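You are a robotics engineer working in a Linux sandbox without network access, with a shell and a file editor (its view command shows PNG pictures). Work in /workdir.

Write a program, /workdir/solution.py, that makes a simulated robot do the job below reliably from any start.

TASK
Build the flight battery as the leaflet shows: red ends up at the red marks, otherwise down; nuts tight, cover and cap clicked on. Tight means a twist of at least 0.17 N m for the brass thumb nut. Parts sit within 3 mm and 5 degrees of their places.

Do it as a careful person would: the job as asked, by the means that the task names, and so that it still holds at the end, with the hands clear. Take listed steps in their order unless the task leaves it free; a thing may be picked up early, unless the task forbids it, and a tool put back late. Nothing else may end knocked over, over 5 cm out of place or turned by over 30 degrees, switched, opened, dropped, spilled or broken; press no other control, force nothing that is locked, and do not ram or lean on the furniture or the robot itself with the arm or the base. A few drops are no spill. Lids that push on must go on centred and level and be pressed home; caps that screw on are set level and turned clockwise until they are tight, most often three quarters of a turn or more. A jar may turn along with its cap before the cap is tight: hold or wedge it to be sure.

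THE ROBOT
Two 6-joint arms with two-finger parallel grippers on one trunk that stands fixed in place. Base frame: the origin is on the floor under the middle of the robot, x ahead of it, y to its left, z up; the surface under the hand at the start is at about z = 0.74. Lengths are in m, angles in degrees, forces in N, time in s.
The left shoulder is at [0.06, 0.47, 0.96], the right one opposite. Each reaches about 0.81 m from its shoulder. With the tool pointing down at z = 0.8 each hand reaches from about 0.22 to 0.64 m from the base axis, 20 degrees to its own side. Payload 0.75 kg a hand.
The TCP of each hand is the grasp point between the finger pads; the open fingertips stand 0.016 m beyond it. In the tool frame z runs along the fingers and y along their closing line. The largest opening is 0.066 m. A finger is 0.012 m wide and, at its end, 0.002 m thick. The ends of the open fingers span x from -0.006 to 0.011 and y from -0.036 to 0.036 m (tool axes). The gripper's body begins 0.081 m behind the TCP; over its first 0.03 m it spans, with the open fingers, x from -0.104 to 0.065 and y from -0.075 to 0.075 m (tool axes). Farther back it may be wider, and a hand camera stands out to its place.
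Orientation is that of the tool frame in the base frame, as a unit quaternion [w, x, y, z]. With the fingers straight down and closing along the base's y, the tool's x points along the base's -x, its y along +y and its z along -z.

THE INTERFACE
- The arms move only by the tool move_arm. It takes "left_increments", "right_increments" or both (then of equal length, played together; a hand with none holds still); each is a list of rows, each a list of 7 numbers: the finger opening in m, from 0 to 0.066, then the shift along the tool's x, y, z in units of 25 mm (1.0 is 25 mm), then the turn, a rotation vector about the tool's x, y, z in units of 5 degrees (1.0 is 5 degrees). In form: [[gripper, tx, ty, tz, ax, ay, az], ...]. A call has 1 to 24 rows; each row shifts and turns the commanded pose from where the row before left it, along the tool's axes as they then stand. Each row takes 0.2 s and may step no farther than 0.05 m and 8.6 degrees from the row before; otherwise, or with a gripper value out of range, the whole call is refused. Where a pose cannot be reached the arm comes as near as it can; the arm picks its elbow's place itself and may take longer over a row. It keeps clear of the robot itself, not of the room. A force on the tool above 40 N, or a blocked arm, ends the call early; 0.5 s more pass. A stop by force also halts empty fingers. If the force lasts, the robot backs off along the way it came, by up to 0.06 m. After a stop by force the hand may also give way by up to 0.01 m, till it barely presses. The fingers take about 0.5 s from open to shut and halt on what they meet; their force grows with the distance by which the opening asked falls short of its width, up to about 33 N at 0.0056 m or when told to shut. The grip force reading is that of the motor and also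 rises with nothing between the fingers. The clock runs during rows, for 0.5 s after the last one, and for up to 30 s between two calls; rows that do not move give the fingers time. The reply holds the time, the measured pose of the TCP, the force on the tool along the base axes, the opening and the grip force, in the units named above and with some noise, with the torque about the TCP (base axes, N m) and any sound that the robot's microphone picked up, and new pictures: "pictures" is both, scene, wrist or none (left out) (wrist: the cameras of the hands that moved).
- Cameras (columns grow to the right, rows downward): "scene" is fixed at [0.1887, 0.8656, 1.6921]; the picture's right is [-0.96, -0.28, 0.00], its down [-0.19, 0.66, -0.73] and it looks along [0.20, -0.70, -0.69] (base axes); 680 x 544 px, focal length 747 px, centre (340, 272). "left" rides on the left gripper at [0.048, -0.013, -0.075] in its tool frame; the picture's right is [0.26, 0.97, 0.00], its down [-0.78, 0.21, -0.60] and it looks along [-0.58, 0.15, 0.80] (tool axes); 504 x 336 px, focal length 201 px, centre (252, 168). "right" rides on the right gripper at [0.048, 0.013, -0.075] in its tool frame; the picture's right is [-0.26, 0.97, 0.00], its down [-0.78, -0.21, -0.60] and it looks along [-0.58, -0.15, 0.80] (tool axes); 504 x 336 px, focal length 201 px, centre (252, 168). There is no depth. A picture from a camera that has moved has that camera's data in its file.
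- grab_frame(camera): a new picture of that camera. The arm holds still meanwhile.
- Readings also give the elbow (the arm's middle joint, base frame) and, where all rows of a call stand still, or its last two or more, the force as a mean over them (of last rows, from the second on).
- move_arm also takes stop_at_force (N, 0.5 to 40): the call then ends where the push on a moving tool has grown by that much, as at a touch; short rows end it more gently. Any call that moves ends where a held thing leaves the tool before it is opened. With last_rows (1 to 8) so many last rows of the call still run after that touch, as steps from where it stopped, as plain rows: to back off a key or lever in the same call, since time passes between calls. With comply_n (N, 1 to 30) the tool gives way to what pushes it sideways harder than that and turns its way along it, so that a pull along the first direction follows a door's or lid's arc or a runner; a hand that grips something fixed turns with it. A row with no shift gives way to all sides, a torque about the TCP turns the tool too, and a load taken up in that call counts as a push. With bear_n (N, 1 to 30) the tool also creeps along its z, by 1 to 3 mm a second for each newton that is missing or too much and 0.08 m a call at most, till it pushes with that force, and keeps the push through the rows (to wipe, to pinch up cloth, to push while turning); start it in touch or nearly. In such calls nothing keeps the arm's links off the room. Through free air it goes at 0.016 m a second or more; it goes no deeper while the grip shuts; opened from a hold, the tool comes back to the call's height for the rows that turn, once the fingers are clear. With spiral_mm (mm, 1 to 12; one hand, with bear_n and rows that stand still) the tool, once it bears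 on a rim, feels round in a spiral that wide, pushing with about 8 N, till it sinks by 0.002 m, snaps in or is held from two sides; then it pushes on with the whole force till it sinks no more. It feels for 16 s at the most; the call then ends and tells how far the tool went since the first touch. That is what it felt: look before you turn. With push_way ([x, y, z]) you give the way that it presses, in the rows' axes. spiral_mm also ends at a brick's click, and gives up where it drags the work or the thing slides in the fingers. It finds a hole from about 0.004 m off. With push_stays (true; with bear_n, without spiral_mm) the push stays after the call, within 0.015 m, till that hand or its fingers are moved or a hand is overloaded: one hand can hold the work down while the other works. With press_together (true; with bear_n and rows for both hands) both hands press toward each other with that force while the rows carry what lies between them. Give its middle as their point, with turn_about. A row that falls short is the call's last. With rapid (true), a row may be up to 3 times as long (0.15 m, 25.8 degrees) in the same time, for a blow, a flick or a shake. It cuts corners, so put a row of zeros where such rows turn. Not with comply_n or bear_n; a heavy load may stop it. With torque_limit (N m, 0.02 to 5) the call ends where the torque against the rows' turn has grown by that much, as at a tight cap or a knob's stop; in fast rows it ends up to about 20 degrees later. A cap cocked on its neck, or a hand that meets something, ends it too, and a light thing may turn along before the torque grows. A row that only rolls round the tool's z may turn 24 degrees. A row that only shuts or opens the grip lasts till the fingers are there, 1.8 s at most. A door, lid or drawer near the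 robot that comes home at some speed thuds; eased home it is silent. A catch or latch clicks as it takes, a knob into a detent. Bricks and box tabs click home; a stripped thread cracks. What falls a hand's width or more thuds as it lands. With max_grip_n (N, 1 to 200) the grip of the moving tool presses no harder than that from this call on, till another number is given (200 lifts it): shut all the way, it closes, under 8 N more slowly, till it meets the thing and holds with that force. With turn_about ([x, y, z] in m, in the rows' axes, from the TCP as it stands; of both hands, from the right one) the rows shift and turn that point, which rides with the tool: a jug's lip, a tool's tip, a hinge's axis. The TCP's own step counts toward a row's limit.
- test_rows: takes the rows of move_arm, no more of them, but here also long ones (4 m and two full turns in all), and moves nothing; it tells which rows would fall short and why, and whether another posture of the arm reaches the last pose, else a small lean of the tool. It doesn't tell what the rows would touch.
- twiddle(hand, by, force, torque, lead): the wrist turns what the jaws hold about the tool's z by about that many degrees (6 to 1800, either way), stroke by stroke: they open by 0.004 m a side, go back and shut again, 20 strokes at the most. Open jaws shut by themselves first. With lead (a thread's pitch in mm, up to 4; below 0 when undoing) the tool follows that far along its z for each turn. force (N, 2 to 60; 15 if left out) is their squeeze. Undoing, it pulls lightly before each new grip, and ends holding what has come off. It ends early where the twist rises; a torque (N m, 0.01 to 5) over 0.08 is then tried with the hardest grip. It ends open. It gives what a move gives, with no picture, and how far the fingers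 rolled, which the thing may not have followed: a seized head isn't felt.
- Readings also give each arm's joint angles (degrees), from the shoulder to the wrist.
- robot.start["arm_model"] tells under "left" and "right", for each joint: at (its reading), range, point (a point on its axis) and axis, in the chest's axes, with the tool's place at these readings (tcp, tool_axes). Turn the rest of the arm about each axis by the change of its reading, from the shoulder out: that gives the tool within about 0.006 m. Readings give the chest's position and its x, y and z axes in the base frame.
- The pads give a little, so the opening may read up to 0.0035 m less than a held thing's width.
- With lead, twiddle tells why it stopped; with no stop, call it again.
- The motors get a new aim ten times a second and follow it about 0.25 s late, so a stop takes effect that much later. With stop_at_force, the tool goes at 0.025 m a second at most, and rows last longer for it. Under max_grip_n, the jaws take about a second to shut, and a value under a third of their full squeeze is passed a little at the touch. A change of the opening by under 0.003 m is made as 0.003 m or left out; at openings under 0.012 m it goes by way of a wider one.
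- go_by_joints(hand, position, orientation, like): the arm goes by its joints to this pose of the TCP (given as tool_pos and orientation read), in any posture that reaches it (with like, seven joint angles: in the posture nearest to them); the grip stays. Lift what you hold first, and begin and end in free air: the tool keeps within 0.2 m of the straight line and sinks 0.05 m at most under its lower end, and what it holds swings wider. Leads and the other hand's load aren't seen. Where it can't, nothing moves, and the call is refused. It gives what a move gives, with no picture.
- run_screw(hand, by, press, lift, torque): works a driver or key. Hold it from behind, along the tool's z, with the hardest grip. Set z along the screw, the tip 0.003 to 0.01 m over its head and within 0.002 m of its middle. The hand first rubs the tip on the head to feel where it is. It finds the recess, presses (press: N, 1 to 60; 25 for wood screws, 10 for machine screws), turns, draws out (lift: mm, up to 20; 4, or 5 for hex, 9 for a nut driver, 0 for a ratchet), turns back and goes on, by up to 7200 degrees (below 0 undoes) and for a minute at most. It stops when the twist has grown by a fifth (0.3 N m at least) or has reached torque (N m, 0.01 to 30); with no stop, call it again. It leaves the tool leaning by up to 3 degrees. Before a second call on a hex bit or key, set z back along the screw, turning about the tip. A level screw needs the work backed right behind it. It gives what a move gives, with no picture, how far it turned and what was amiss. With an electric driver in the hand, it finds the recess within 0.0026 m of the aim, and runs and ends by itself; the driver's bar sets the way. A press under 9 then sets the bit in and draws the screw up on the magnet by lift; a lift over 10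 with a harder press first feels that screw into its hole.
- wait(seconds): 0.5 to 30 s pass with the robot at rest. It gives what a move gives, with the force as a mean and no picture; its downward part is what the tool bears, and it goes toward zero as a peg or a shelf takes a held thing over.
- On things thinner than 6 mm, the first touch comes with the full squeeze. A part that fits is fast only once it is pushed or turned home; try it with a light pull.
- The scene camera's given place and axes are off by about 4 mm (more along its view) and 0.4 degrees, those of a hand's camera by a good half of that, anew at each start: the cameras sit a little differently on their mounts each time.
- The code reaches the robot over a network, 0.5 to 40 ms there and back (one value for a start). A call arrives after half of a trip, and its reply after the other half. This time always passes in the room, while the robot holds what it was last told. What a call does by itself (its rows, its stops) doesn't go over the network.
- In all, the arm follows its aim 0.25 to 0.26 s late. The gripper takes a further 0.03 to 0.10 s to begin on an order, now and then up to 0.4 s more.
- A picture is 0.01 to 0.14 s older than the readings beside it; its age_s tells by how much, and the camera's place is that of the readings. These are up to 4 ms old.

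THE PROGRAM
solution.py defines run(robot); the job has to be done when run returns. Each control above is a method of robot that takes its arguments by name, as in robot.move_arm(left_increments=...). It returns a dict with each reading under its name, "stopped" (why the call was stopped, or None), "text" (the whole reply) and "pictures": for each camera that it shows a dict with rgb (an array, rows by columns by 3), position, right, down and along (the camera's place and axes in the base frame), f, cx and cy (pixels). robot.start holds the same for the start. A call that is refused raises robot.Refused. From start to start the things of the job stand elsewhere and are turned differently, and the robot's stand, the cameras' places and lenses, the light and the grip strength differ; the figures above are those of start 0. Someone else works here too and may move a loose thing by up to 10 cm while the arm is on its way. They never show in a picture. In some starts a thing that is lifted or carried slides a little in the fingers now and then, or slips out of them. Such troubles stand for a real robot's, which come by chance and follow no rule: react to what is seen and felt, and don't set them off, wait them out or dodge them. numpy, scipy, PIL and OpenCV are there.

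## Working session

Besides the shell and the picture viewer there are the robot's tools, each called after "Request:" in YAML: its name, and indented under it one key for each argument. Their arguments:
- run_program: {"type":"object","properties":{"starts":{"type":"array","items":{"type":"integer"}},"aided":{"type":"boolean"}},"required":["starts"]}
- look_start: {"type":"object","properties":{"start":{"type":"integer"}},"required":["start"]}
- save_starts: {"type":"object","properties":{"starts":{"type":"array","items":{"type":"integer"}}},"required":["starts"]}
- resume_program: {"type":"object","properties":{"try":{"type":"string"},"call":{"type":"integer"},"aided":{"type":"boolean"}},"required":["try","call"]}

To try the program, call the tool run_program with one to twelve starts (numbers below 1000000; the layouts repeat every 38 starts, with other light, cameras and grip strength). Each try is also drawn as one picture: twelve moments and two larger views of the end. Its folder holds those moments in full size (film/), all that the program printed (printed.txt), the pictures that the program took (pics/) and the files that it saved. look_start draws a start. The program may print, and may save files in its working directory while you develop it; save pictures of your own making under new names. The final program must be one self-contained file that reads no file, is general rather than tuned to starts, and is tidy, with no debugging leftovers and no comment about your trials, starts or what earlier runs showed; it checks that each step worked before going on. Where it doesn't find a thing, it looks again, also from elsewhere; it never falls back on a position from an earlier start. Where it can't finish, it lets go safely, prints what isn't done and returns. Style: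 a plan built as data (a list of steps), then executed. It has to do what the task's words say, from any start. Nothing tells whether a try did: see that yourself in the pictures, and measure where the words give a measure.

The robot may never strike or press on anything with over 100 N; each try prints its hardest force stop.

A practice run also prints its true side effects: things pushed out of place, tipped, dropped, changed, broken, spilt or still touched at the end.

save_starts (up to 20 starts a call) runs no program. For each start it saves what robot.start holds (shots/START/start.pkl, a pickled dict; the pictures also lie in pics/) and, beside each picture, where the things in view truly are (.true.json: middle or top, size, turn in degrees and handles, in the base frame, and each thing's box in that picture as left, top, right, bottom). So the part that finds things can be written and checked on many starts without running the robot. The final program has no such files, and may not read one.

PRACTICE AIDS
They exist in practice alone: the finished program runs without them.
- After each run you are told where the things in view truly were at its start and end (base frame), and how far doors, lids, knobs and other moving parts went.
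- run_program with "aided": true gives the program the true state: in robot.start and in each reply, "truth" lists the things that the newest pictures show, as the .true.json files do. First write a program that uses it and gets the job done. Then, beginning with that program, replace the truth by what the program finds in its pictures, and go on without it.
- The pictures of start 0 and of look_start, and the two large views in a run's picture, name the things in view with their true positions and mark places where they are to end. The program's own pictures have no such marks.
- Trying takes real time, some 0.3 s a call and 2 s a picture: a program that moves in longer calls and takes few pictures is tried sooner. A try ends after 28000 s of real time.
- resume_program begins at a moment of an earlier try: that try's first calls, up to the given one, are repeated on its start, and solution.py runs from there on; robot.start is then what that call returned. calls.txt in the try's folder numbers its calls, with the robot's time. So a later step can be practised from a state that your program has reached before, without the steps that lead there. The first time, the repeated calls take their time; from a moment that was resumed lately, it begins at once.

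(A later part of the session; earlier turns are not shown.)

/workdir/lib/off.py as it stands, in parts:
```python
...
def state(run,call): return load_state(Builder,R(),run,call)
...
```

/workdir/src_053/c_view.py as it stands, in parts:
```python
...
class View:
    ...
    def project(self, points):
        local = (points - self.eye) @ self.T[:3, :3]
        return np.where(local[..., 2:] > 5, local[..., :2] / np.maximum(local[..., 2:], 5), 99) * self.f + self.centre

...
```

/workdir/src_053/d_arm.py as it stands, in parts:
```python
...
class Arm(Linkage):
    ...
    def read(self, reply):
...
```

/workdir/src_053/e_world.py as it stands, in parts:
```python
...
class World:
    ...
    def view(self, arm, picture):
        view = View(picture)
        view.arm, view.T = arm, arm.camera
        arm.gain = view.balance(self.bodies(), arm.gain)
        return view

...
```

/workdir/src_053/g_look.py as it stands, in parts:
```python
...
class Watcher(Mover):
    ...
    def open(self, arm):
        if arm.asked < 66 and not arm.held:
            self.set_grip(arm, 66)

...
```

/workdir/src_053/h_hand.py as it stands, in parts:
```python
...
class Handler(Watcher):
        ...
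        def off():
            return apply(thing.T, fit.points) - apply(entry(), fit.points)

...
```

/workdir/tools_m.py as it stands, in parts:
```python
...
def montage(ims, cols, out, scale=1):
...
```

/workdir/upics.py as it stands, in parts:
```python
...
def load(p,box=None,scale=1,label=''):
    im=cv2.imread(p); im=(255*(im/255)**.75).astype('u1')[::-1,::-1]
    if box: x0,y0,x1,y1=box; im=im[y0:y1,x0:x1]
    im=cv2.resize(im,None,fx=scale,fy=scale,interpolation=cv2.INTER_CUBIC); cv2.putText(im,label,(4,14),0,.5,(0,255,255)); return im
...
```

```bash
cd /workdir && cat src/i_jobs.py
```

```text
# ------------------------------------------------------------------ the job

# How a part is fitted: by which hand, on what, and the heights in that thing's axes at which it enters its guides,
# is let go, and sits. Its points have to enter; the first leads, lined up as closely as allowed, and is felt in by
# stages (depth, swing). Its left side is tipped down by tilts (degrees) as it enters and as it is let go.
# It comes down this far aside, to pass its neighbours.
Fit = collections.namedtuple("Fit", "side on entry release seat points allowed stages tilts aside",
                             defaults=[(0, 0), 0 * Y])
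MIDDLE, ENDS, TIPS = [0 * Y], [63 * Y, -63 * Y], [18 * X, -18 * X]
FITS = {
    "cell": Fit("left", "base", BLOCK_TOP, 25, 3.6, MIDDLE, spread(0.9, (2, 2, 10)), [(2.5, 0)], aside=4 * Y - 3 * X),
    "frame": Fit("left", "base", STUD_TOP, 76, 73.2, ENDS, spread(0.8, (0.6, 1.5, 0.6)), [(2, 0), (9, 1)], (1.6, 0)),
    "link": Fit("right", "frame", 7.5, 4.8, 2.9, MIDDLE + TIPS, spread(1.0, (2, 2, 1.5)), [(2.6, 0)], (-4, -4)),
    "board": Fit("right", "base", STUD_TOP, 92, 90.2, ENDS, spread(0.8, (0.6, 1.5, 0.6)), [(2, 0), (8, 1)], (1.6, 0)),
    "nut": Fit("right", "base", STUD_TOP, 99, 97.9, MIDDLE, spread(0.8, (1, 1, 10)), [(3.5, 0)]),
    "cover": Fit("right", "base", 106, 37, BLOCK_TOP, MIDDLE + ENDS, spread(1.2, 1), [(6, 0.5)]),
    "cap": Fit("right", "board", 33, 27, 24.3, MIDDLE, spread(0.8, (1.5, 1.5, 10)), [(2, 0)]),
}


class Builder(Handler):
    """The steps of the leaflet."""

    def prepare(self, *_):
        if not self.world.things:
            self.begin()
        self.search(("rack",) + LOOSE)
        self.read_marks()

    def choose(self, arm, kind, target, rise):
        """The loose part of a kind that is best taken to a pose, with the grip and its final pose."""
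        def suits(spot):
            merit, hold, _ = self.plan(arm, thing, spot, target, rise)
            return merit > FAIR and self.merit(arm, spot @ hold, GRIPS[family(thing.kind)].opening, 35, thing) > 0.8

        self.find("cover")
        self.find(family(kind))
        loose = sorted((t for t in self.world.of(kind) if not t.placed), key=lambda t: norm(t.T[:3, 3] - arm.shoulder))
        loose = [t for t in loose if norm((t.T - target)[:3, 3]) < 40] or loose[:1 if kind.startswith("cell") else 4]
        if not loose:
            raise Trouble(f"no {kind} is found")
        options = [(*self.plan(arm, t, t.T, target, rise), t) for t in loose]
        merit, hold, final, thing = max(options, key=lambda option: option[0])
        self.note("choose", kind, merit)
        if merit < FAIR and self.any_grip(thing)[0] < FAIR:
            self.uncover(thing)
            merit, hold, final = self.plan(arm, thing, thing.T, target, rise)
        if merit < FAIR:
            self.shift(thing, suits)
            merit, hold, final = self.plan(arm, thing, thing.T, target, rise)
        self.note("hold", merit, apply(hold, PAD), tilt_of(hold @ pose(rotation=DOWN)))
        return thing, hold, final

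    def observe(self, arm, support, poses):
        """Posts the other hand where it sees the held part enter its place and stays clear of the work."""
        thing = arm.held
        hand = hand_shape(GRIPS[family(thing.kind)].opening)
        busy = [Body("hand", hand, shifted(T @ inverse(thing.rest), z * Z)) for T in poses for z in (15, -25, 60, 105)]
        busy += [Body(thing.kind, thing.shape, shifted(T, z * Z)) for T in poses for z in (0, 40)]
        self.post(self.other(arm), Body(thing.kind, thing.shape, shifted(poses[0], 12 * Z)), support, busy + [arm])

    def bring(self, kind, x, y):
        """Takes a part and leads it down its guides. Gives the hand and the part's pose by height."""
        world, fit = self.world, FITS[family(kind)]
        arm, support = getattr(self, fit.side), world.of(fit.on)[0]
        tipped, eased = (pose(fit.points[0], about(0, -rad(tilt))) @ pose(-fit.points[0]) for tilt in fit.tilts)
        target = support.T @ flat(x, y, fit.release) @ eased
        thing, hold, final = self.choose(arm, kind, target, max(fit.entry - fit.release + 11, RETREAT))
        yaw = yaw_of(inverse(target) @ final)

        def place(height):
            return support.T @ flat(x, y, height, yaw)

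        inside = norm((thing.T - final)[:3, 3]) < 40
        self.take(arm, thing, hold, max(25, inside * ((place(fit.entry) - thing.T)[2, 3] + 12)))
        self.mark("lifted")
        self.travel(arm, shifted(place(fit.entry) @ tipped @ inverse(thing.rest), fit.aside + 24 * Z))
        spots = [(x, y)] + (HOLES[:2] + HOLES[-2:]) * (family(thing.kind) == "cell")
        self.observe(arm, support, [support.T @ flat(*spot, fit.entry, yaw) for spot in spots])
        marks = [support] + world.of("cover") * (kind == "cap")
        self.insert(arm, lambda: place(fit.entry) @ tipped, lambda: place(fit.release) @ eased, fit, marks)
        return arm, place

    def inspect(self, arm, thing, place):
        """Makes sure that a part which a hand has left sits at place(); one that is not yet fast may stand higher."""
        world, points = self.world, np.array(FITS[family(thing.kind)].points)
        allowed = 2.6 + 3 * Z * (thing.kind in ("nut", "cover", "cap") and not thing.clicked)
        doubts = [spread((0.5, 0.5, 1.5), 1)] * (thing.kind != "link") + [spread((2, 2, 6), 4), spread(6, 12)]
        for roll in (None, 0, 40):
            if roll is not None:
                self.behold(arm, apply(place(), thing.shape.middle), 190, roll)
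            world.loosen(world.base, spread((0.3, 0.3, 0.02), (0.02, 0.02, 0.15)))
            views = [self.picture(eye) for eye in self.arms]
            for view in views:
                world.sight(view, world.base)
                world.mind_cover(view)
            for doubt in doubts:
                world.put(thing, place(), doubt)
                seen = [world.sight(view, thing) for view in views]
                off = apply(thing.T, points) - apply(place(), points)
                self.note("seated", thing.kind, seen, *[v.share for v in views], off.ravel(), deg(twist_between(place(), thing.T)[3:]))
                if any(seen):
                    break
            thing.placed = any(seen) and (np.abs(off) < allowed).all() and tilt_of(thing.T) < 4
            if thing.placed:
                return
        if not any(seen) and not thing.clicked:
            world.forget(thing)
        raise Trouble(f"the {thing.kind} does not sit in its place")

    def landed(self, kind, x, y):
        """Whether a part that was left or lost at its place sits there after all."""
        world, fit = self.world, FITS[family(kind)]
        support = world.of(fit.on)[0]

        def place():
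            return support.T @ flat(x, y, fit.seat)

        if family(kind) in self.missing() and norm((world.last_seen.get(family(kind), X) - place()[:3, 3])[:2]) < 25:
            world.add(kind, place(), spread(1, 1))
        for thing in world.of(kind):
            if not thing.placed and norm((thing.T - place())[:3, 3]) < 3:
                with contextlib.suppress(Trouble):
                    self.inspect(getattr(self, fit.side), thing, place)
                    return True
        return False

    def fit(self, kind, x, y):
        if self.landed(kind, x, y):
            return
        arm, place = self.bring(kind, x, y)
        thing, seat = arm.held, FITS[family(kind)].seat
        self.mark("lowered")
        thing.clicked = kind == "cap" and self.press(arm, 20)
        self.let_go(arm, place(seat), spread(0.5, 1))
        self.inspect(arm, thing, lambda: place(seat))

    def fit_cell(self, kind, x, y):
        self.fit(kind + (", red up" if (x, y) in self.marked else ", red down"), x, y)

    def push(self, kind, opening, newtons):
        """Presses on the top of a part with the fingertips."""
        arm, thing = self.right, self.world.of(kind)[0]
        if thing.clicked:
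            return
        top = flat(*thing.T[:3, 3] + thing.shape.points[:, 2].max() * Z)
        poses = [top @ holding(0, 0, bearing(arm, top[:3, 3]), lean) for lean in LEANS]
        T = next(T for T in poses if min(ease(arm, T), ease(arm, shifted(T, 25 * Z))) > 0.4)
        self.set_grip(arm, opening)
        self.travel(arm, shifted(T, 25 * Z))
        self.glide(arm, shifted(T, 5 * Z), 4)
        self.settle(arm, shifted(T, 2 * Z), PAD, spread(2, 3), above=True)
        self.dip(arm, (arm.T - T)[2, 3] + 1)
        self.note("touch", (arm.T - T)[:3, 3])
        thing.clicked = self.press(arm, newtons)
        self.note("after", (arm.T - T)[:3, 3])
        self.glide(arm, shifted(T, 30 * Z), 6)
        if not thing.clicked:
            raise Trouble(f"the {kind} does not click")
        self.inspect(arm, thing, lambda: self.world.of(FITS[kind].on)[0].T @ flat(0, 0, FITS[kind].seat))

    def recover(self):
        """Frees the hands of what they still hold after a step has gone wrong."""
        for arm in self.arms:
            if arm.held:
                self.unload(arm)

    def withdraw(self, *_):
        self.recover()
        for arm in self.arms:
            self.park(arm)

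    def give_up(self):
        """Puts down what the hands hold and clears them, as far as that can be done."""
        for arm in self.arms:
            with contextlib.suppress(Trouble, self.robot.Refused):
                if arm.held:
                    self.unload(arm)
                self.park(arm)

    def stroke(self, arm, nut):
        """The lean, and the bearings from first to last, that give a hand its longest clockwise turn of a nut."""
        T, options, azimuths = flat(*nut.T[:3, 3]), [], range(120, -121, -4)
        for lean in range(20, 46, 5):
            holds = [T @ holding(0, GRIPS["nut"].tip, azimuth, lean) for azimuth in azimuths]
            fits = [arm.joints_for(G)[2] > rad(37) and self.merit(arm, G, 34, 25, nut) > 0.2 for G in holds]
            for good, run in itertools.groupby(zip(fits, azimuths), key=lambda pair: pair[0]):
                bearings = [azimuth for _, azimuth in run]
                if good and len(bearings) > 5:
                    options.append((len(bearings) - lean / 2, lean, bearings))
        if not options:
            raise Trouble("the nut is out of reach")
        return max(options)[1:]

    def gauge(self, arm, nut):
        """The gap between a nut and the board, by a new picture."""
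        world, view = self.world, self.picture(arm)
        world.loosen(world.base, spread((0.2, 0.2, 0.02), (0.02, 0.02, 0.1)))
        world.loosen(nut, spread((0.3, 0.3, 1), 0.3))
        for thing, least in ((world.base, 0.6), (world.of("board")[0], 0.6), (nut, 0.5)):
            world.sight(view, thing, least)
        self.note("gauge", view.share, apply(inverse(world.base.T), nut.T[:3, 3]), apply(inverse(world.base.T), world.of("board")[0].T[:3, 3]))
        return (nut.T - world.base.T)[2, 3] - BOARD_TOP

    def screw(self, gap, x, y):
        """Turns a nut down, stroke by stroke, till it has this gap to the board or, with None, till it is tight."""
        arm = self.left if y > 0 else self.right
        nut = min(self.world.of("nut"), key=lambda t: norm(t.T[:3, 3] - apply(self.world.base.T, (x, y, BOARD_TOP))))
        self.make_way(arm)
        lean, bearings = self.stroke(arm, nut)
        advance = PITCH * np.ptp(bearings) / 360
        self.note("stroke", lean, bearings[0], bearings[-1])

        def tool(azimuth, rise):
            return flat(*nut.T[:3, 3] + rise * Z) @ holding(0, GRIPS["nut"].tip, azimuth, lean)

        def swing(start, end, rise, **options):
            steps = np.linspace(start, end, int(abs(end - start) / 7) + 2)[1:]
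            return self.follow(arm, [arm.joints_for(tool(azimuth, rise)) for azimuth in steps], **options)

        def turn_once(limit):
            """Makes one stroke. Tells whether the twist rose to the limit."""
            self.settle(arm, tool(bearings[0], 0.5), PAD, spread((2.5, 2.5, 3.2), 3))
            self.set_grip(arm, 0)
            if arm.opening < GRIPS["nut"].width - 5:
                raise Trouble("the fingers missed the nut")
            reply = swing(bearings[0], bearings[-1], 0, torque_limit=limit)
            azimuth = deg(np.arctan2(arm.T[1, 2], arm.T[0, 2]))
            self.note("turned", azimuth, arm.opening, reply["stopped"], reply[arm.side + "_wrist_torque"], deg(arm.q - arm.aim), [x for x in reply['text'].split('\n') if not x.startswith(('left', 'right', 'chest', 'time', 'stopped'))])
            self.set_grip(arm, 35)
            swing(azimuth, bearings[0], 1)
            return "torque" in (reply["stopped"] or "") or reply[arm.side + "_wrist_torque"][2] > limit + 0.1

        self.set_grip(arm, 35)
        for _ in range(10):
            self.travel(arm, tool(bearings[0], 25))
            self.gauge(arm, nut)
            self.glide(arm, tool(bearings[0], 0), 4)
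            left = self.gauge(arm, nut) - (gap or 0)
            strokes = 5 if gap is None else int(np.clip(round(left / advance), 0, 5))
            tight = any(turn_once(TIGHT) for _ in range(strokes))
            if tight and not turn_once(HOME):
                turn_once(HOME)
            self.glide(arm, shifted(arm.T, 25 * Z), 6)
            nut.rest = shifted(nut.rest, -np.clip(left, 0, strokes * advance) * Z)
            if strokes < 5 or tight and self.gauge(arm, nut) < 1.8:
                return
        raise Trouble("the nut does not get tight")


PITCH, TIGHT, HOME = 1.0, 0.25, 0.35
Step = collections.namedtuple("Step", "name skill kind x y")
PLAN = [
    Step("finding the parts", Builder.prepare, None, 0, 0),
    *[Step(f"cell {k + 1}", Builder.fit_cell, "cell", *hole) for k, hole in enumerate(HOLES)],
    Step("link frame", Builder.fit, "frame", 0, 0),
    *[Step(f"copper link {k + 1}", Builder.fit, "link", 0, y) for k, y in enumerate(COLUMNS[::-1])],
    Step("balance board", Builder.fit, "board", 0, 0),
    Step("left thumb nut", Builder.fit, "nut", 0, STUDS[1]),
    Step("right thumb nut", Builder.fit, "nut", 0, STUDS[0]),
    Step("running the right nut down", Builder.screw, 1.2, 0, STUDS[0]),
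    Step("tightening the left nut", Builder.screw, None, 0, STUDS[1]),
    Step("tightening the right nut", Builder.screw, None, 0, STUDS[0]),
    Step("cover", Builder.fit, "cover", 0, 0),
    Step("clicking the cover on", Builder.push, "cover", 34, 28),
    Step("cap", Builder.fit, "cap", 0, 0),
    Step("clicking the cap on", Builder.push, "cap", 6, 26),
    Step("clearing the hands", Builder.withdraw, None, 0, 0),
]


def execute(builder, plan):
    """Does the steps in their order, each with a few attempts. Gives those that are left undone."""
    for k, step in enumerate(plan):
        for _ in range(6):
            try:
                builder.recover()
                step.skill(builder, *step[2:])
                builder.mark(step.name)
                break
            except (Trouble, builder.robot.Refused) as trouble:
                print(f"{step.name}: {trouble}")
                builder.note("TROUBLE", step.name, trouble)
        else:
            return plan[k:]
    return []
```

View /workdir/runs/053_start230/film.png

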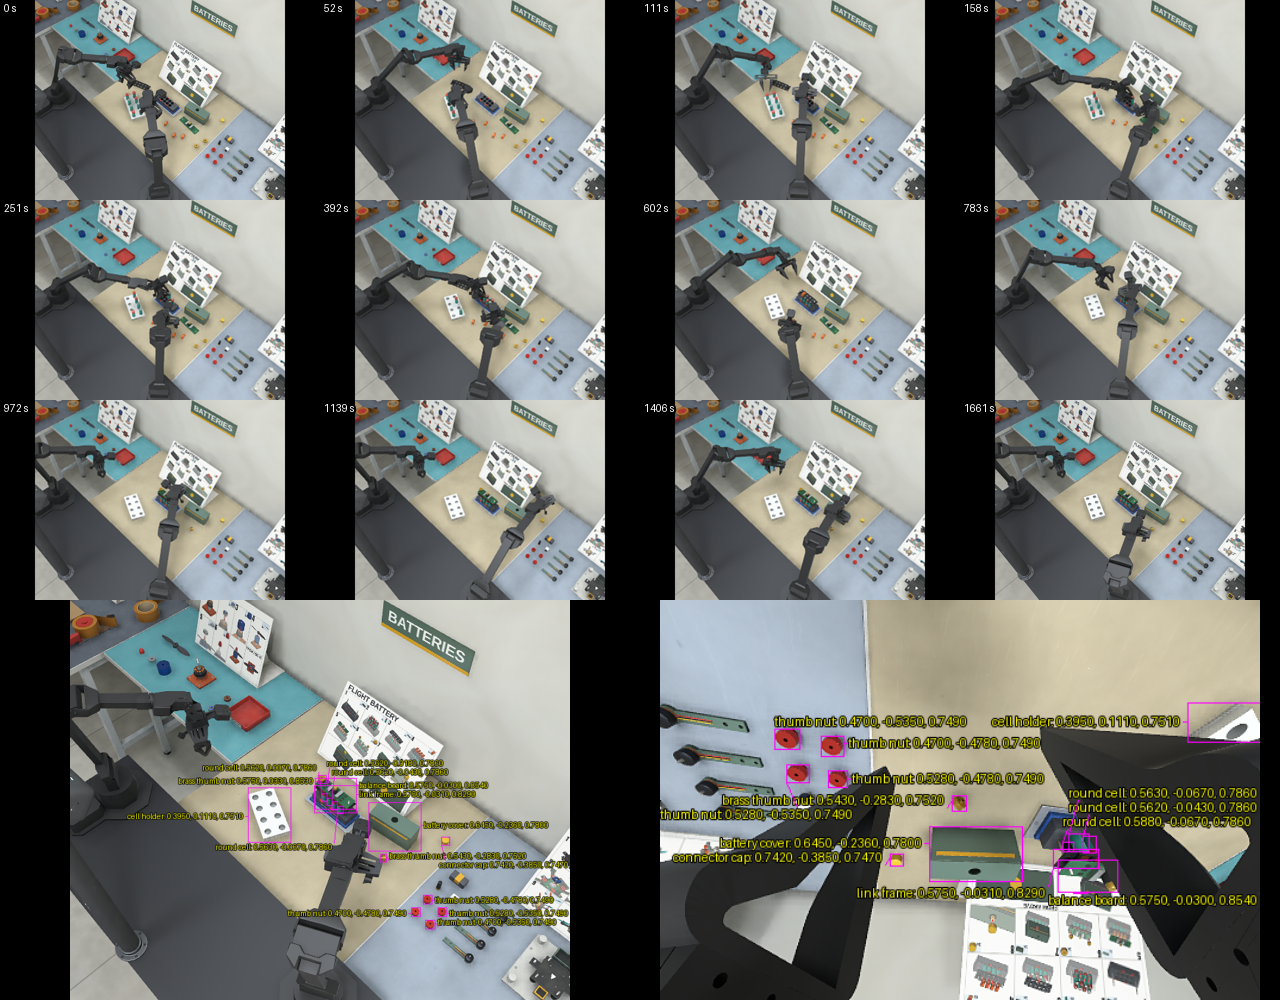

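```bash
cd /workdir && grep -l "slipped out" runs/*/printed.txt | while read f; do echo "$f: $(grep 'slipped out' $f | grep -v TROUBLE | tr '\n' ';' | cut -c1-200)"; done; ls runs | cut -d_ -f1 | uniq -c | tail -25
```

```text
runs/044_start22/printed.txt: left thumb nut: the nut slipped out of the fingers;
runs/045_start24/printed.txt: right thumb nut: the nut slipped out of the fingers;
runs/047_start60/printed.txt: right thumb nut: the nut slipped out of the fingers;
runs/047_start76/printed.txt: cover: the cover slipped out of the fingers;
runs/049_start81/printed.txt: link frame: the frame slipped out of the fingers;
runs/049_start83/printed.txt: right thumb nut: the nut slipped out of the fingers;
runs/050_start94/printed.txt: link frame: the frame slipped out of the fingers;
runs/050_start95/printed.txt: right thumb nut: the nut slipped out of the fingers;
runs/050_start97/printed.txt: link frame: the frame slipped out of the fingers;
runs/050_start99/printed.txt: balance board: the board slipped out of the fingers;
runs/051_start30/printed.txt: left thumb nut: the nut slipped out of the fingers;
runs/053_start230/printed.txt: right thumb nut: the nut slipped out of the fingers;
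runs/054_start34/printed.txt: 
      1 030
      1 031
      1 032
      1 033
      1 034
      1 035
      1 036
      1 037
      1 038
     12 039
     12 040
     12 041
     12 042
      4 043
     12 044
     12 045
      1 046
     12 047
      1 048
     12 049
     12 050
     10 051
      4 052
     12 053
      6 054
```

```bash
cd /workdir && cat t21.py; echo ------; cat t22.py; echo -----; cat drop2.py; echo ----; cat lib/off.py; cat build.sh; cat final.py | head -80
```

```text
exec(open('/workdir/lib/off.py').read())
CASES=pickle.load(open('v/fallen.pkl','rb'))
def tipped(shape,angle):
    R=about(1,rad(angle)); T=pose(-R@shape.middle*(1,1,0),R)
    return shifted(T,-lowest(Body('',shape,T))*Z)
data=[]
for c in CASES:
    if c['t']['tilt']<30: continue
    for n,p in c['views'][1:4]:
        B=state(c['run'],n); v=B.world.view(B.right,p); data.append((c,B,v))
def fit(shape,c,B,v,T0=None):
    p=1000*np.array(c['t']['centre']); tilt=c['t']['tilt']; others=B.world.bodies()
    S=np.diag(spread((4,4,1.2),(1.2,1.2,8))**2)
    if T0 is None:
        gs=[Body('nut',shape,flat(*p[:2],TABLE,yaw)@tipped(shape,tilt)) for yaw in (range(0,360,20) if tilt<170 else [0])]
        T0=max((v.search(g,others,S) for g in gs),key=lambda f:f[0])[1]
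    b=Body('nut',shape,T0); s=v.refine(b,others,T0,S)[0]
    return s,b.T
def mk(rc,zw,rw=12.5,bore=3.3): return Shape(rod(BRASS,rw,zw,14,bore=bore),rod(BRASS,rc,0,zw+.5,bore=bore))
Ts=[fit(mk(6.7,4.7),*d)[1] for d in data]
for rc in (6,6.5,7,7.5,8):
    print(rc,[ (zw,round(float(np.mean([fit(mk(rc,zw),*d,T)[0] for d,T in zip(data,Ts)])),2)) for zw in (3.5,4,4.5,5,5.5)])
print([round(float(fit(mk(7,4.5),*d,T)[0]),2) for d,T in zip(data,Ts)])
for rw,bore in ((12.2,3.3),(12.5,3.0),(12.8,3.3),(12.5,3.3)): print(rw,bore,round(float(np.mean([fit(mk(7,4.5,rw,bore),*d,T)[0] for d,T in zip(data,Ts)])),2))
------
exec(open('/workdir/t21.py').read().split('Ts=[')[0])
ims=[]
for c,B,v in data:
    sh=mk(7,4.5); s,T=fit(sh,c,B,v); b=Body('nut',sh,T); e=v.trace(b,B.world.bodies()); off,tr=v.measure(e,1.5)
    u=v.project(apply(T,sh.middle)).astype(int); lo=u-24; k=4
    im=np.pad(np.clip(v.rgb,0,255).astype('u1')[...,::-1],((40,40),(40,40),(0,0)))[lo[1]+40:lo[1]+88,lo[0]+40:lo[0]+88]
    im=cv2.resize(im,None,fx=k,fy=k,interpolation=cv2.INTER_CUBIC)
    for p,o,t,f in zip(e.pixel,off,tr,e.firm):
        cv2.circle(im,tuple(np.round(((p+.5-lo)*k-.5)*16).astype(int)),26 if f else 14,(0,255,0) if t>.3 and abs(o)<.8 else (0,0,255) if t>.3 else (255,0,255),-1,cv2.LINE_AA,4)
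    im=np.ascontiguousarray(im[::-1,::-1]); cv2.putText(im,'%.2f'%s,(4,14),0,.5,(0,255,255)); ims.append(im)
montage(ims,6,'/workdir/v/m.png')
-----
def work(B):
    rng = np.random.default_rng(int(1e4 * abs(B.robot.start['left_tool_pos'][0])))
    B.prepare(); W = B.world; arm = B.right
    def true(kind, p):
        tr = B.robot.grab_frame(camera='right')['truth']
        if isinstance(tr, dict): tr = [x for v in tr.values() for x in (v['things'] if isinstance(v, dict) else v)]
        ts = [t for t in tr if ('brass' if kind == 'nut' else 'connector cap') in t['name'] and all(norm(1000 * np.array(t['centre'][:2]) - o.T[:2, 3]) > 8 for o in W.of(kind))]
        return min(ts, key=lambda t: norm(1000 * np.array(t['centre'][:2]) - p[:2]), default=None)
    for kind in ('cap', 'nut', 'nut'):
        for _ in range(4):
            try:
                loose = [t for t in W.of(kind) if not t.placed]
                if not loose: break
                o = max([(*B.plan(arm, t, t.T, W.base.T @ flat(0, -63, 105), 20), t) for t in loose[:4]], key=lambda o: o[0])
                if o[0] < FAIR: print(kind, 'no grip'); o[3].placed = True; break
                _, hold, final, thing = o
                B.take(arm, thing, hold)
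                path = B.route(arm, shifted(final @ inverse(thing.rest), 24 * Z))
                k = max(1, int(len(path) * rng.uniform(0.15, 0.5)))
                B.follow(arm, path[:k], rest=0); T = thing.T
                arm.held = None; W.things.remove(thing); arm.asked = GRIPS[kind].width + 5
                B.command(arm, [], rest=4); B.call('wait', seconds=3)
                B.behold(arm, np.r_[T[:2, 3], TABLE], 230, 0, 860); t = true(kind, T[:3, 3])
                if t is None: print(kind, 'lost'); break
                p = 1000 * np.array(t['centre'])
                print(kind, 'from', int(T[2, 3] - TABLE), 'moved', int(norm(p[:2] - T[:2, 3])), 'z', round(p[2], 1), 'tilt', t['tilt'], end=' | ')
                if t['tilt'] < 10 and p[2] < 749:
                    W.add(kind, flat(*p[:2], TABLE), spread((2, 2, .2), (.1, .1, 5))); continue
                save_state(B, 'fallen')
                for d, r in ((140, 0), (170, 40), (190, -40), (230, 0), (260, 50)):
                    with contextlib.suppress(Trouble): B.behold(arm, p, d, r); W.sight(arm.view, W.base); save_state(B, 'view')
                x = W.add(kind, flat(*p[:2], TABLE), spread((2, 2, .2), (.1, .1, 5))); x.placed = True
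                break
            except Trouble as e: print(kind, 'TROUBLE', e); B.recover(); break
def run(robot): main(robot, None, work)
----
exec(open('/workdir/lib/replay.py').read())
class R:
    start=None
    class Refused(Exception): pass
def state(run,call): return load_state(Builder,R(),run,call)
def getlog(run):
    return pickle.load(open(glob.glob('/workdir/runs/%s/log.pkl'%run)[0],'rb'))
class Feed:
    """Replays a log's readings, whatever is asked."""
    class Refused(Exception): pass
    def __init__(s,start): s.start=start
def fresh(run):
    start,L=getlog(run); B=Builder(Feed(start))
    for arm in B.arms:
        arm.view=B.world.view(arm,start['pictures'][arm.side]); B.world.sight(arm.view,arm)
    return B,L
def feed(B,l):
    if l['name']=='grab_frame':
        arm=getattr(B,l['args']['camera']); arm.view=B.world.view(arm,l['o']['pictures'][arm.side]); return arm.view
    for arm in B.arms:
        before=arm.T; arm.read(l['o']); tw=twist_between(before,arm.T); B.world.drift(arm,0.5+norm(tw[:3])+150*norm(tw[3:]))
def truth(o):
    t=o.get('truth') or []
    if isinstance(t,dict): t=[x for v in t.values() for x in (v['things'] if isinstance(v,dict) else v)]
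    return t
class End(BaseException): pass
class Tape:
    """Replays a log call by call; ends at a given call or where the program asks for something else."""
    class Refused(Exception): pass
    def __init__(s,run,upto=None): s.start,s.L=getlog(run); s.k=0; s.upto=upto or len(s.L)
    def __getattr__(s,name):
        def f(**k):
            if s.k>=s.upto: raise End('end at %d'%s.k)
            l=s.L[s.k]
            if l['name']!=name or (name=='grab_frame' and l['args']!=k): raise End('diverged at %d: %s for %s'%(s.k,name,l['name']))
            s.k+=1; LOG.append(None); return l['o']
        return f
def tape(run,upto=None,resume=None,plan=None):
    global FIRST
    LOG.clear(); FIRST=0
    r=Tape(run,upto)
    if resume:
        B=load_state(Builder,R(),run,resume); B.robot=r; r.k=resume
        for a in B.arms: a.read([l for l in r.L[:resume] if l['name']!='grab_frame'][-1]['o'])
    else: B=Builder(r)
    Builder.mark=lambda *a:None
    try: execute(B,plan or PLAN)
    except End as e: print(e)
    return B
#!/bin/sh
cd /workdir; cat src/[a-y]_*.py dev_head.py jobs.py $1 > solution.py; python3 -m py_compile solution.py
"""Joins the sources without the development statements."""
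import ast, glob, sys
text = ''.join(open(f).read() for f in sorted(glob.glob('/workdir/src/[a-y]_*.py')))
lines = text.split('\n'); drop = {k for k, l in enumerate(lines) if l.endswith('# dev')}
for node in ast.walk(ast.parse(text)):
    if isinstance(node, ast.Expr) and isinstance(node.value, ast.Call) and getattr(node.value.func, 'attr', '') in ('note', 'mark'):
        drop |= set(range(node.lineno - 1, node.end_lineno))
out = open('/workdir/head.py').read() + '\n'.join(l for k, l in enumerate(lines) if k not in drop) + open('/workdir/tail.py').read()
compile(out, 'solution.py', 'exec')
open(sys.argv[1] if len(sys.argv) > 1 else '/workdir/solution.py', 'w').write(out)
for k, l in enumerate(out.split('\n'), 1):
    if len(l) > 120: print('long', k, len(l), l.strip()[:70])
tree = ast.parse(out)
names = [n.id for n in ast.walk(tree) if isinstance(n, ast.Name) and isinstance(n.ctx, ast.Load)] + [n.attr for n in ast.walk(tree) if isinstance(n, ast.Attribute) and isinstance(n.ctx, ast.Load)]
for n in ast.walk(tree):
    if isinstance(n, ast.FunctionDef):
        if n.name not in names and not n.name.startswith('__') and n.name != 'run': print('unused function', n.name)
        loads = {m.id for m in ast.walk(n) if isinstance(m, ast.Name) and isinstance(m.ctx, ast.Load)}
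        stores = {m.id for m in ast.walk(n) if isinstance(m, ast.Name) and isinstance(m.ctx, ast.Store)} | {a.arg for a in n.args.args}
        if stores - loads - {'_', 'self'}: print('unused in', n.name, stores - loads - {'_', 'self'})
    if isinstance(n, ast.Attribute) and isinstance(n.ctx, ast.Store) and n.attr not in names: print('unused attribute', n.attr)
for n in tree.body:
    if isinstance(n, ast.Assign):
        for m in ast.walk(n.targets[0]):
            if isinstance(m, ast.Name) and m.id not in names: print('unused constant', m.id)
```

```bash
cd /workdir && cat lib/replay.py | head -60; cat t20.py; cat dev_head.py; cat jobs.py | head -40; cat full.py; cat > t23.py <<'EOF'
exec(open('/workdir/lib/off.py').read())
CASES=pickle.load(open('v/fallen.pkl','rb'))
ims=[]
for c in CASES:
    print(c['run'],c['t']['name'],c['t']['centre'],c['t']['tilt'],len(c['views']),c['t'].keys())
    if c['t']['centre'][2]>0.76: continue
    for n,p in c['views'][:6]:
        B=state(c['run'],n); v=B.world.view(B.right,p)
        u=v.project(1000*np.array(c['t']['centre'])).astype(int); lo=u-24; k=4
        im=np.pad(np.clip(v.rgb,0,255).astype('u1')[...,::-1],((40,40),(40,40),(0,0)))[lo[1]+40:lo[1]+88,lo[0]+40:lo[0]+88]
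        im=cv2.resize(im,None,fx=k,fy=k,interpolation=cv2.INTER_CUBIC)
        ims.append(np.ascontiguousarray(im[::-1,::-1]))
    while len(ims)%6: ims.append(ims[0]*0)
montage(ims,6,'/workdir/v/m.png')
EOF
OMP_NUM_THREADS=1 python3 t23.py
```

```text
exec(open('/workdir/lib/dev.py').read())
os.makedirs('/tmp/dev',exist_ok=True);os.chdir('/tmp/dev');exec(open('/workdir/dev_head.py').read());os.chdir('/workdir');SHOW=False
Mover.note=lambda s,*w,only=True,**k:only and print(*[('%.2f' % x if isinstance(x, float) else x) for x in w],**k)
class Fake:
    class Refused(Exception): pass
    def __init__(s,f=None):
        if f: s.start,s.log=pickle.load(open(f,'rb'))
        s.i=0
    def __getattr__(s,name):
        def f(**k):
            l=s.log[s.i];s.i+=1;assert l['name']==name,(s.i,name,l['name']);return l['o']
        return f
exec(open('/workdir/lib/off.py').read())
import re
CASES=[]
for st in (2,4,9,30,36):
    run='054_start%d'%st; start,L=getlog(run)
    marks=re.findall(r'(\d+) STATE (fallen|view)',open('runs/%s/notes.txt'%run).read())
    for n,what in marks:
        n=int(n)
        if what=='fallen':
            B=state(run,n); known=[o.T[:2,3] for o in B.world.of('nut')]
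            t=[t for t in truth(L[n-1]['o']) if 'brass' in t['name'] and all(norm(1000*np.array(t['centre'][:2])-k)>8 for k in known)]
            t=min(t,key=lambda t:norm(1000*np.array(t['centre'][:2])-B.right.T[:2,3]))
            CASES.append(dict(run=run,t=t,views=[]))
        CASES[-1]['views'].append((n,{k:v for k,v in L[n-1]['o']['pictures']['right'].items()}))
pickle.dump(CASES,open('v/fallen.pkl','wb'))
ims=[]
for c in CASES:
    print(c['run'],c['t']['centre'],c['t']['tilt'],c['t']['yaw'],[n for n,_ in c['views']])
    if c['t']['tilt']<30: continue
    for n,p in c['views'][1:4]:
        v=View(p); u=v.project(1000*np.array(c['t']['centre'])).astype(int)
        im=np.pad(np.array(p['rgb'])[...,::-1],((40,40),(40,40),(0,0)))[u[1]+8:u[1]+72,u[0]+8:u[0]+72][::-1,::-1]
        im=cv2.resize(im,None,fx=3,fy=3,interpolation=cv2.INTER_CUBIC); cv2.putText(im,'%s %d'%(c['run'][9:],c['t']['tilt']),(4,14),0,.5,(0,255,255)); ims.append(im)
montage(ims,6,'/workdir/v/m.png')


import pickle, time
def wrapped(angle, period=360.0): return (angle + period / 2) % period - period / 2
LOG = []
MARKED = [(-12.5, 37.5), (-12.5, -12.5), (12.5, 12.5), (12.5, -37.5)]
class Spy:
    """Logs calls for offline study."""
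    def __init__(s, robot): s.r, s.start, s.Refused = robot, robot.start, robot.Refused
    def __getattr__(s, name):
        def f(**k):
            o = getattr(s.r, name)(**k)
            LOG.append(dict(name=name, args=k, o=o, aims=[a.aim.copy() for a in BENCH.arms]))
            return o
        return f

np.set_printoptions(precision=2, suppress=True, linewidth=200)
NOTES = open('notes.txt', 'w')
def note(self, *words, only=True, **k):
    if only: print(len(LOG) + FIRST, *[('%.2f' % w if isinstance(w, float) else w) for w in words], file=NOTES, flush=True, **k)
Mover.note = note
View.surprise = View.share = 0.0
_sight = World.sight
def sight(self, view, body, *a, **k):
    view.fitted = None
    r = _sight(self, view, body, *a, **k)
    if view.fitted is not None and SHOW:
        edges, off, trust = view.fitted
        lo = np.maximum(edges.pixel.min(0) - 14, 0).astype(int); hi = np.minimum(edges.pixel.max(0) + 14, view.size).astype(int)
        s = 400 / max(hi - lo)
        im = cv2.resize((255 * (np.clip(view.rgb[lo[1]:hi[1], lo[0]:hi[0], ::-1], 0, 255) / 255) ** .7).astype('u1'), None, fx=s, fy=s, interpolation=cv2.INTER_CUBIC)
        for p, o, t in zip(edges.pixel, off, trust):
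            cv2.circle(im, tuple(np.round(((p + .5 - lo) * s - .5) * 16).astype(int)), 14, (0, 255, 0) if t > .3 and abs(o) < .8 else (0, 0, 255) if t > .3 else (255, 0, 255), -1, cv2.LINE_AA, 4)
        cv2.imwrite('fit_%04d_%s_%s.jpg' % (len(LOG) + FIRST, view.arm.side[0], body.kind.replace(', red ', '_')), im[::-1, ::-1])
    return r
World.sight = sight
SHOW = False
FIRST = 0
def save_state(B, tag=''):
    W = B.world
    arms = [{k: v for k, v in a.__dict__.items() if k not in ('shape', 'held', 'view')} for a in B.arms]
    things = [dict({k: v for k, v in t.__dict__.items() if k not in ('shape', 'hand')}, hand=t.hand and t.hand.side) for t in W.things]
    extra = {k: v for k, v in B.__dict__.items() if k not in ('robot', 'left', 'right', 'arms', 'world')}
    pickle.dump(dict(P=W.P, arms=arms, things=things, extra=extra, last_seen=W.last_seen, leaflet=[(b.T, b.shape.points[:, 1].max() - 210) for b in W.leaflet], calls=len(LOG) + FIRST), open('state_%d.pkl' % (len(LOG) + FIRST), 'wb'))
    B.note('STATE', tag)
def load_state(cls, robot, run, call):
    global FIRST
    import glob, re
    f = glob.glob('/workdir/runs/%s*/state_%d.pkl' % (run if '_' in run else run + '_start', call))[0]
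    d = pickle.load(open(f, 'rb')); FIRST = d['calls']; st = int(f.split('_start')[1].split('/')[0])
    now, robot.start = getattr(robot, 'start', None), pickle.load(open('/workdir/shots/0/start.pkl', 'rb'))
    B = cls(robot); W = B.world; W.last_seen = d.get('last_seen', {}); W.P = d['P']; B.__dict__.update(d['extra'])
    for a, s in zip(B.arms, d['arms']):
        a.__dict__.update(s); a.stale = s.get('stale', np.inf); a.shape = hand_shape(round(2 * a.opening) / 2); a.view = View(robot.start['pictures'][a.side]); a.view.arm = a
    for s in d['things']:
        t = Thing(s['kind'], s['rest']); t.__dict__.update(s); t.hand = s['hand'] and getattr(B, s['hand'])
        if t.hand: t.hand.held = t
        W.things.append(t); W.members.append(t)
        if t.kind == 'base': t.shape = base_shape(getattr(B, 'marked', MARKED))
    W.leaflet = [Body('leaflet', leaflet_shape(m, 12), T) for T, m in d.get('leaflet', [(flat(815, -30, TABLE), 8)])]
    if now and 'left_tool_pos' in now:
        for a in B.arms: a.read(now)
    return B

Builder.mark = save_state
def do(B, steps):
    left = execute(B, steps)
    if left: print('NOT DONE from', left[0].name)

def main(robot, resume, work):
    global BENCH
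    robot = Spy(robot); start = robot.start
    BENCH = B = load_state(Builder, robot, *resume) if resume else Builder(robot)
    t = time.process_time()
    try: work(B)
    except Trouble as e: print('TROUBLE', e)
    finally: pickle.dump((start, LOG), open('log.pkl', 'wb')); save_state(B, 'end')
    print(len(LOG), round(time.process_time() - t))
def run(robot): main(robot, None, lambda B: do(B, PLAN))
054_start2 brass thumb nut [0.511, -0.26, 0.747] 180 6 dict_keys(['name', 'centre', 'size', 'yaw', 'tilt', 'foot_top_z'])
054_start2 brass thumb nut [0.563, -0.326, 0.749] 18 6 dict_keys(['name', 'centre', 'size', 'yaw', 'tilt', 'foot_top_z'])
054_start4 brass thumb nut [0.537, -0.375, 0.752] 90 6 dict_keys(['name', 'centre', 'size', 'yaw', 'tilt', 'foot_top_z'])
054_start4 brass thumb nut [0.614, -0.303, 0.826] 0 6 dict_keys(['name', 'centre', 'size', 'yaw', 'tilt', 'foot_top_z'])
054_start9 brass thumb nut [0.6, -0.348, 0.747] 180 6 dict_keys(['name', 'centre', 'size', 'yaw', 'tilt', 'foot_top_z'])
054_start9 brass thumb nut [0.586, -0.304, 0.752] 90 6 dict_keys(['name', 'centre', 'size', 'yaw', 'tilt', 'foot_top_z'])
054_start30 brass thumb nut [0.549, -0.463, 0.747] 180 6 dict_keys(['name', 'centre', 'size', 'yaw', 'tilt', 'foot_top_z'])
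054_start30 brass thumb nut [0.611, -0.278, 0.749] 0 6 dict_keys(['name', 'centre', 'size', 'yaw', 'tilt', 'foot_top_z'])
054_start36 brass thumb nut [0.586, -0.41, 0.75] 41 6 dict_keys(['name', 'centre', 'size', 'yaw', 'tilt', 'foot_top_z'])
054_start36 brass thumb nut [0.643, -0.396, 0.747] 180 6 dict_keys(['name', 'centre', 'size', 'yaw', 'tilt', 'foot_top_z'])
```

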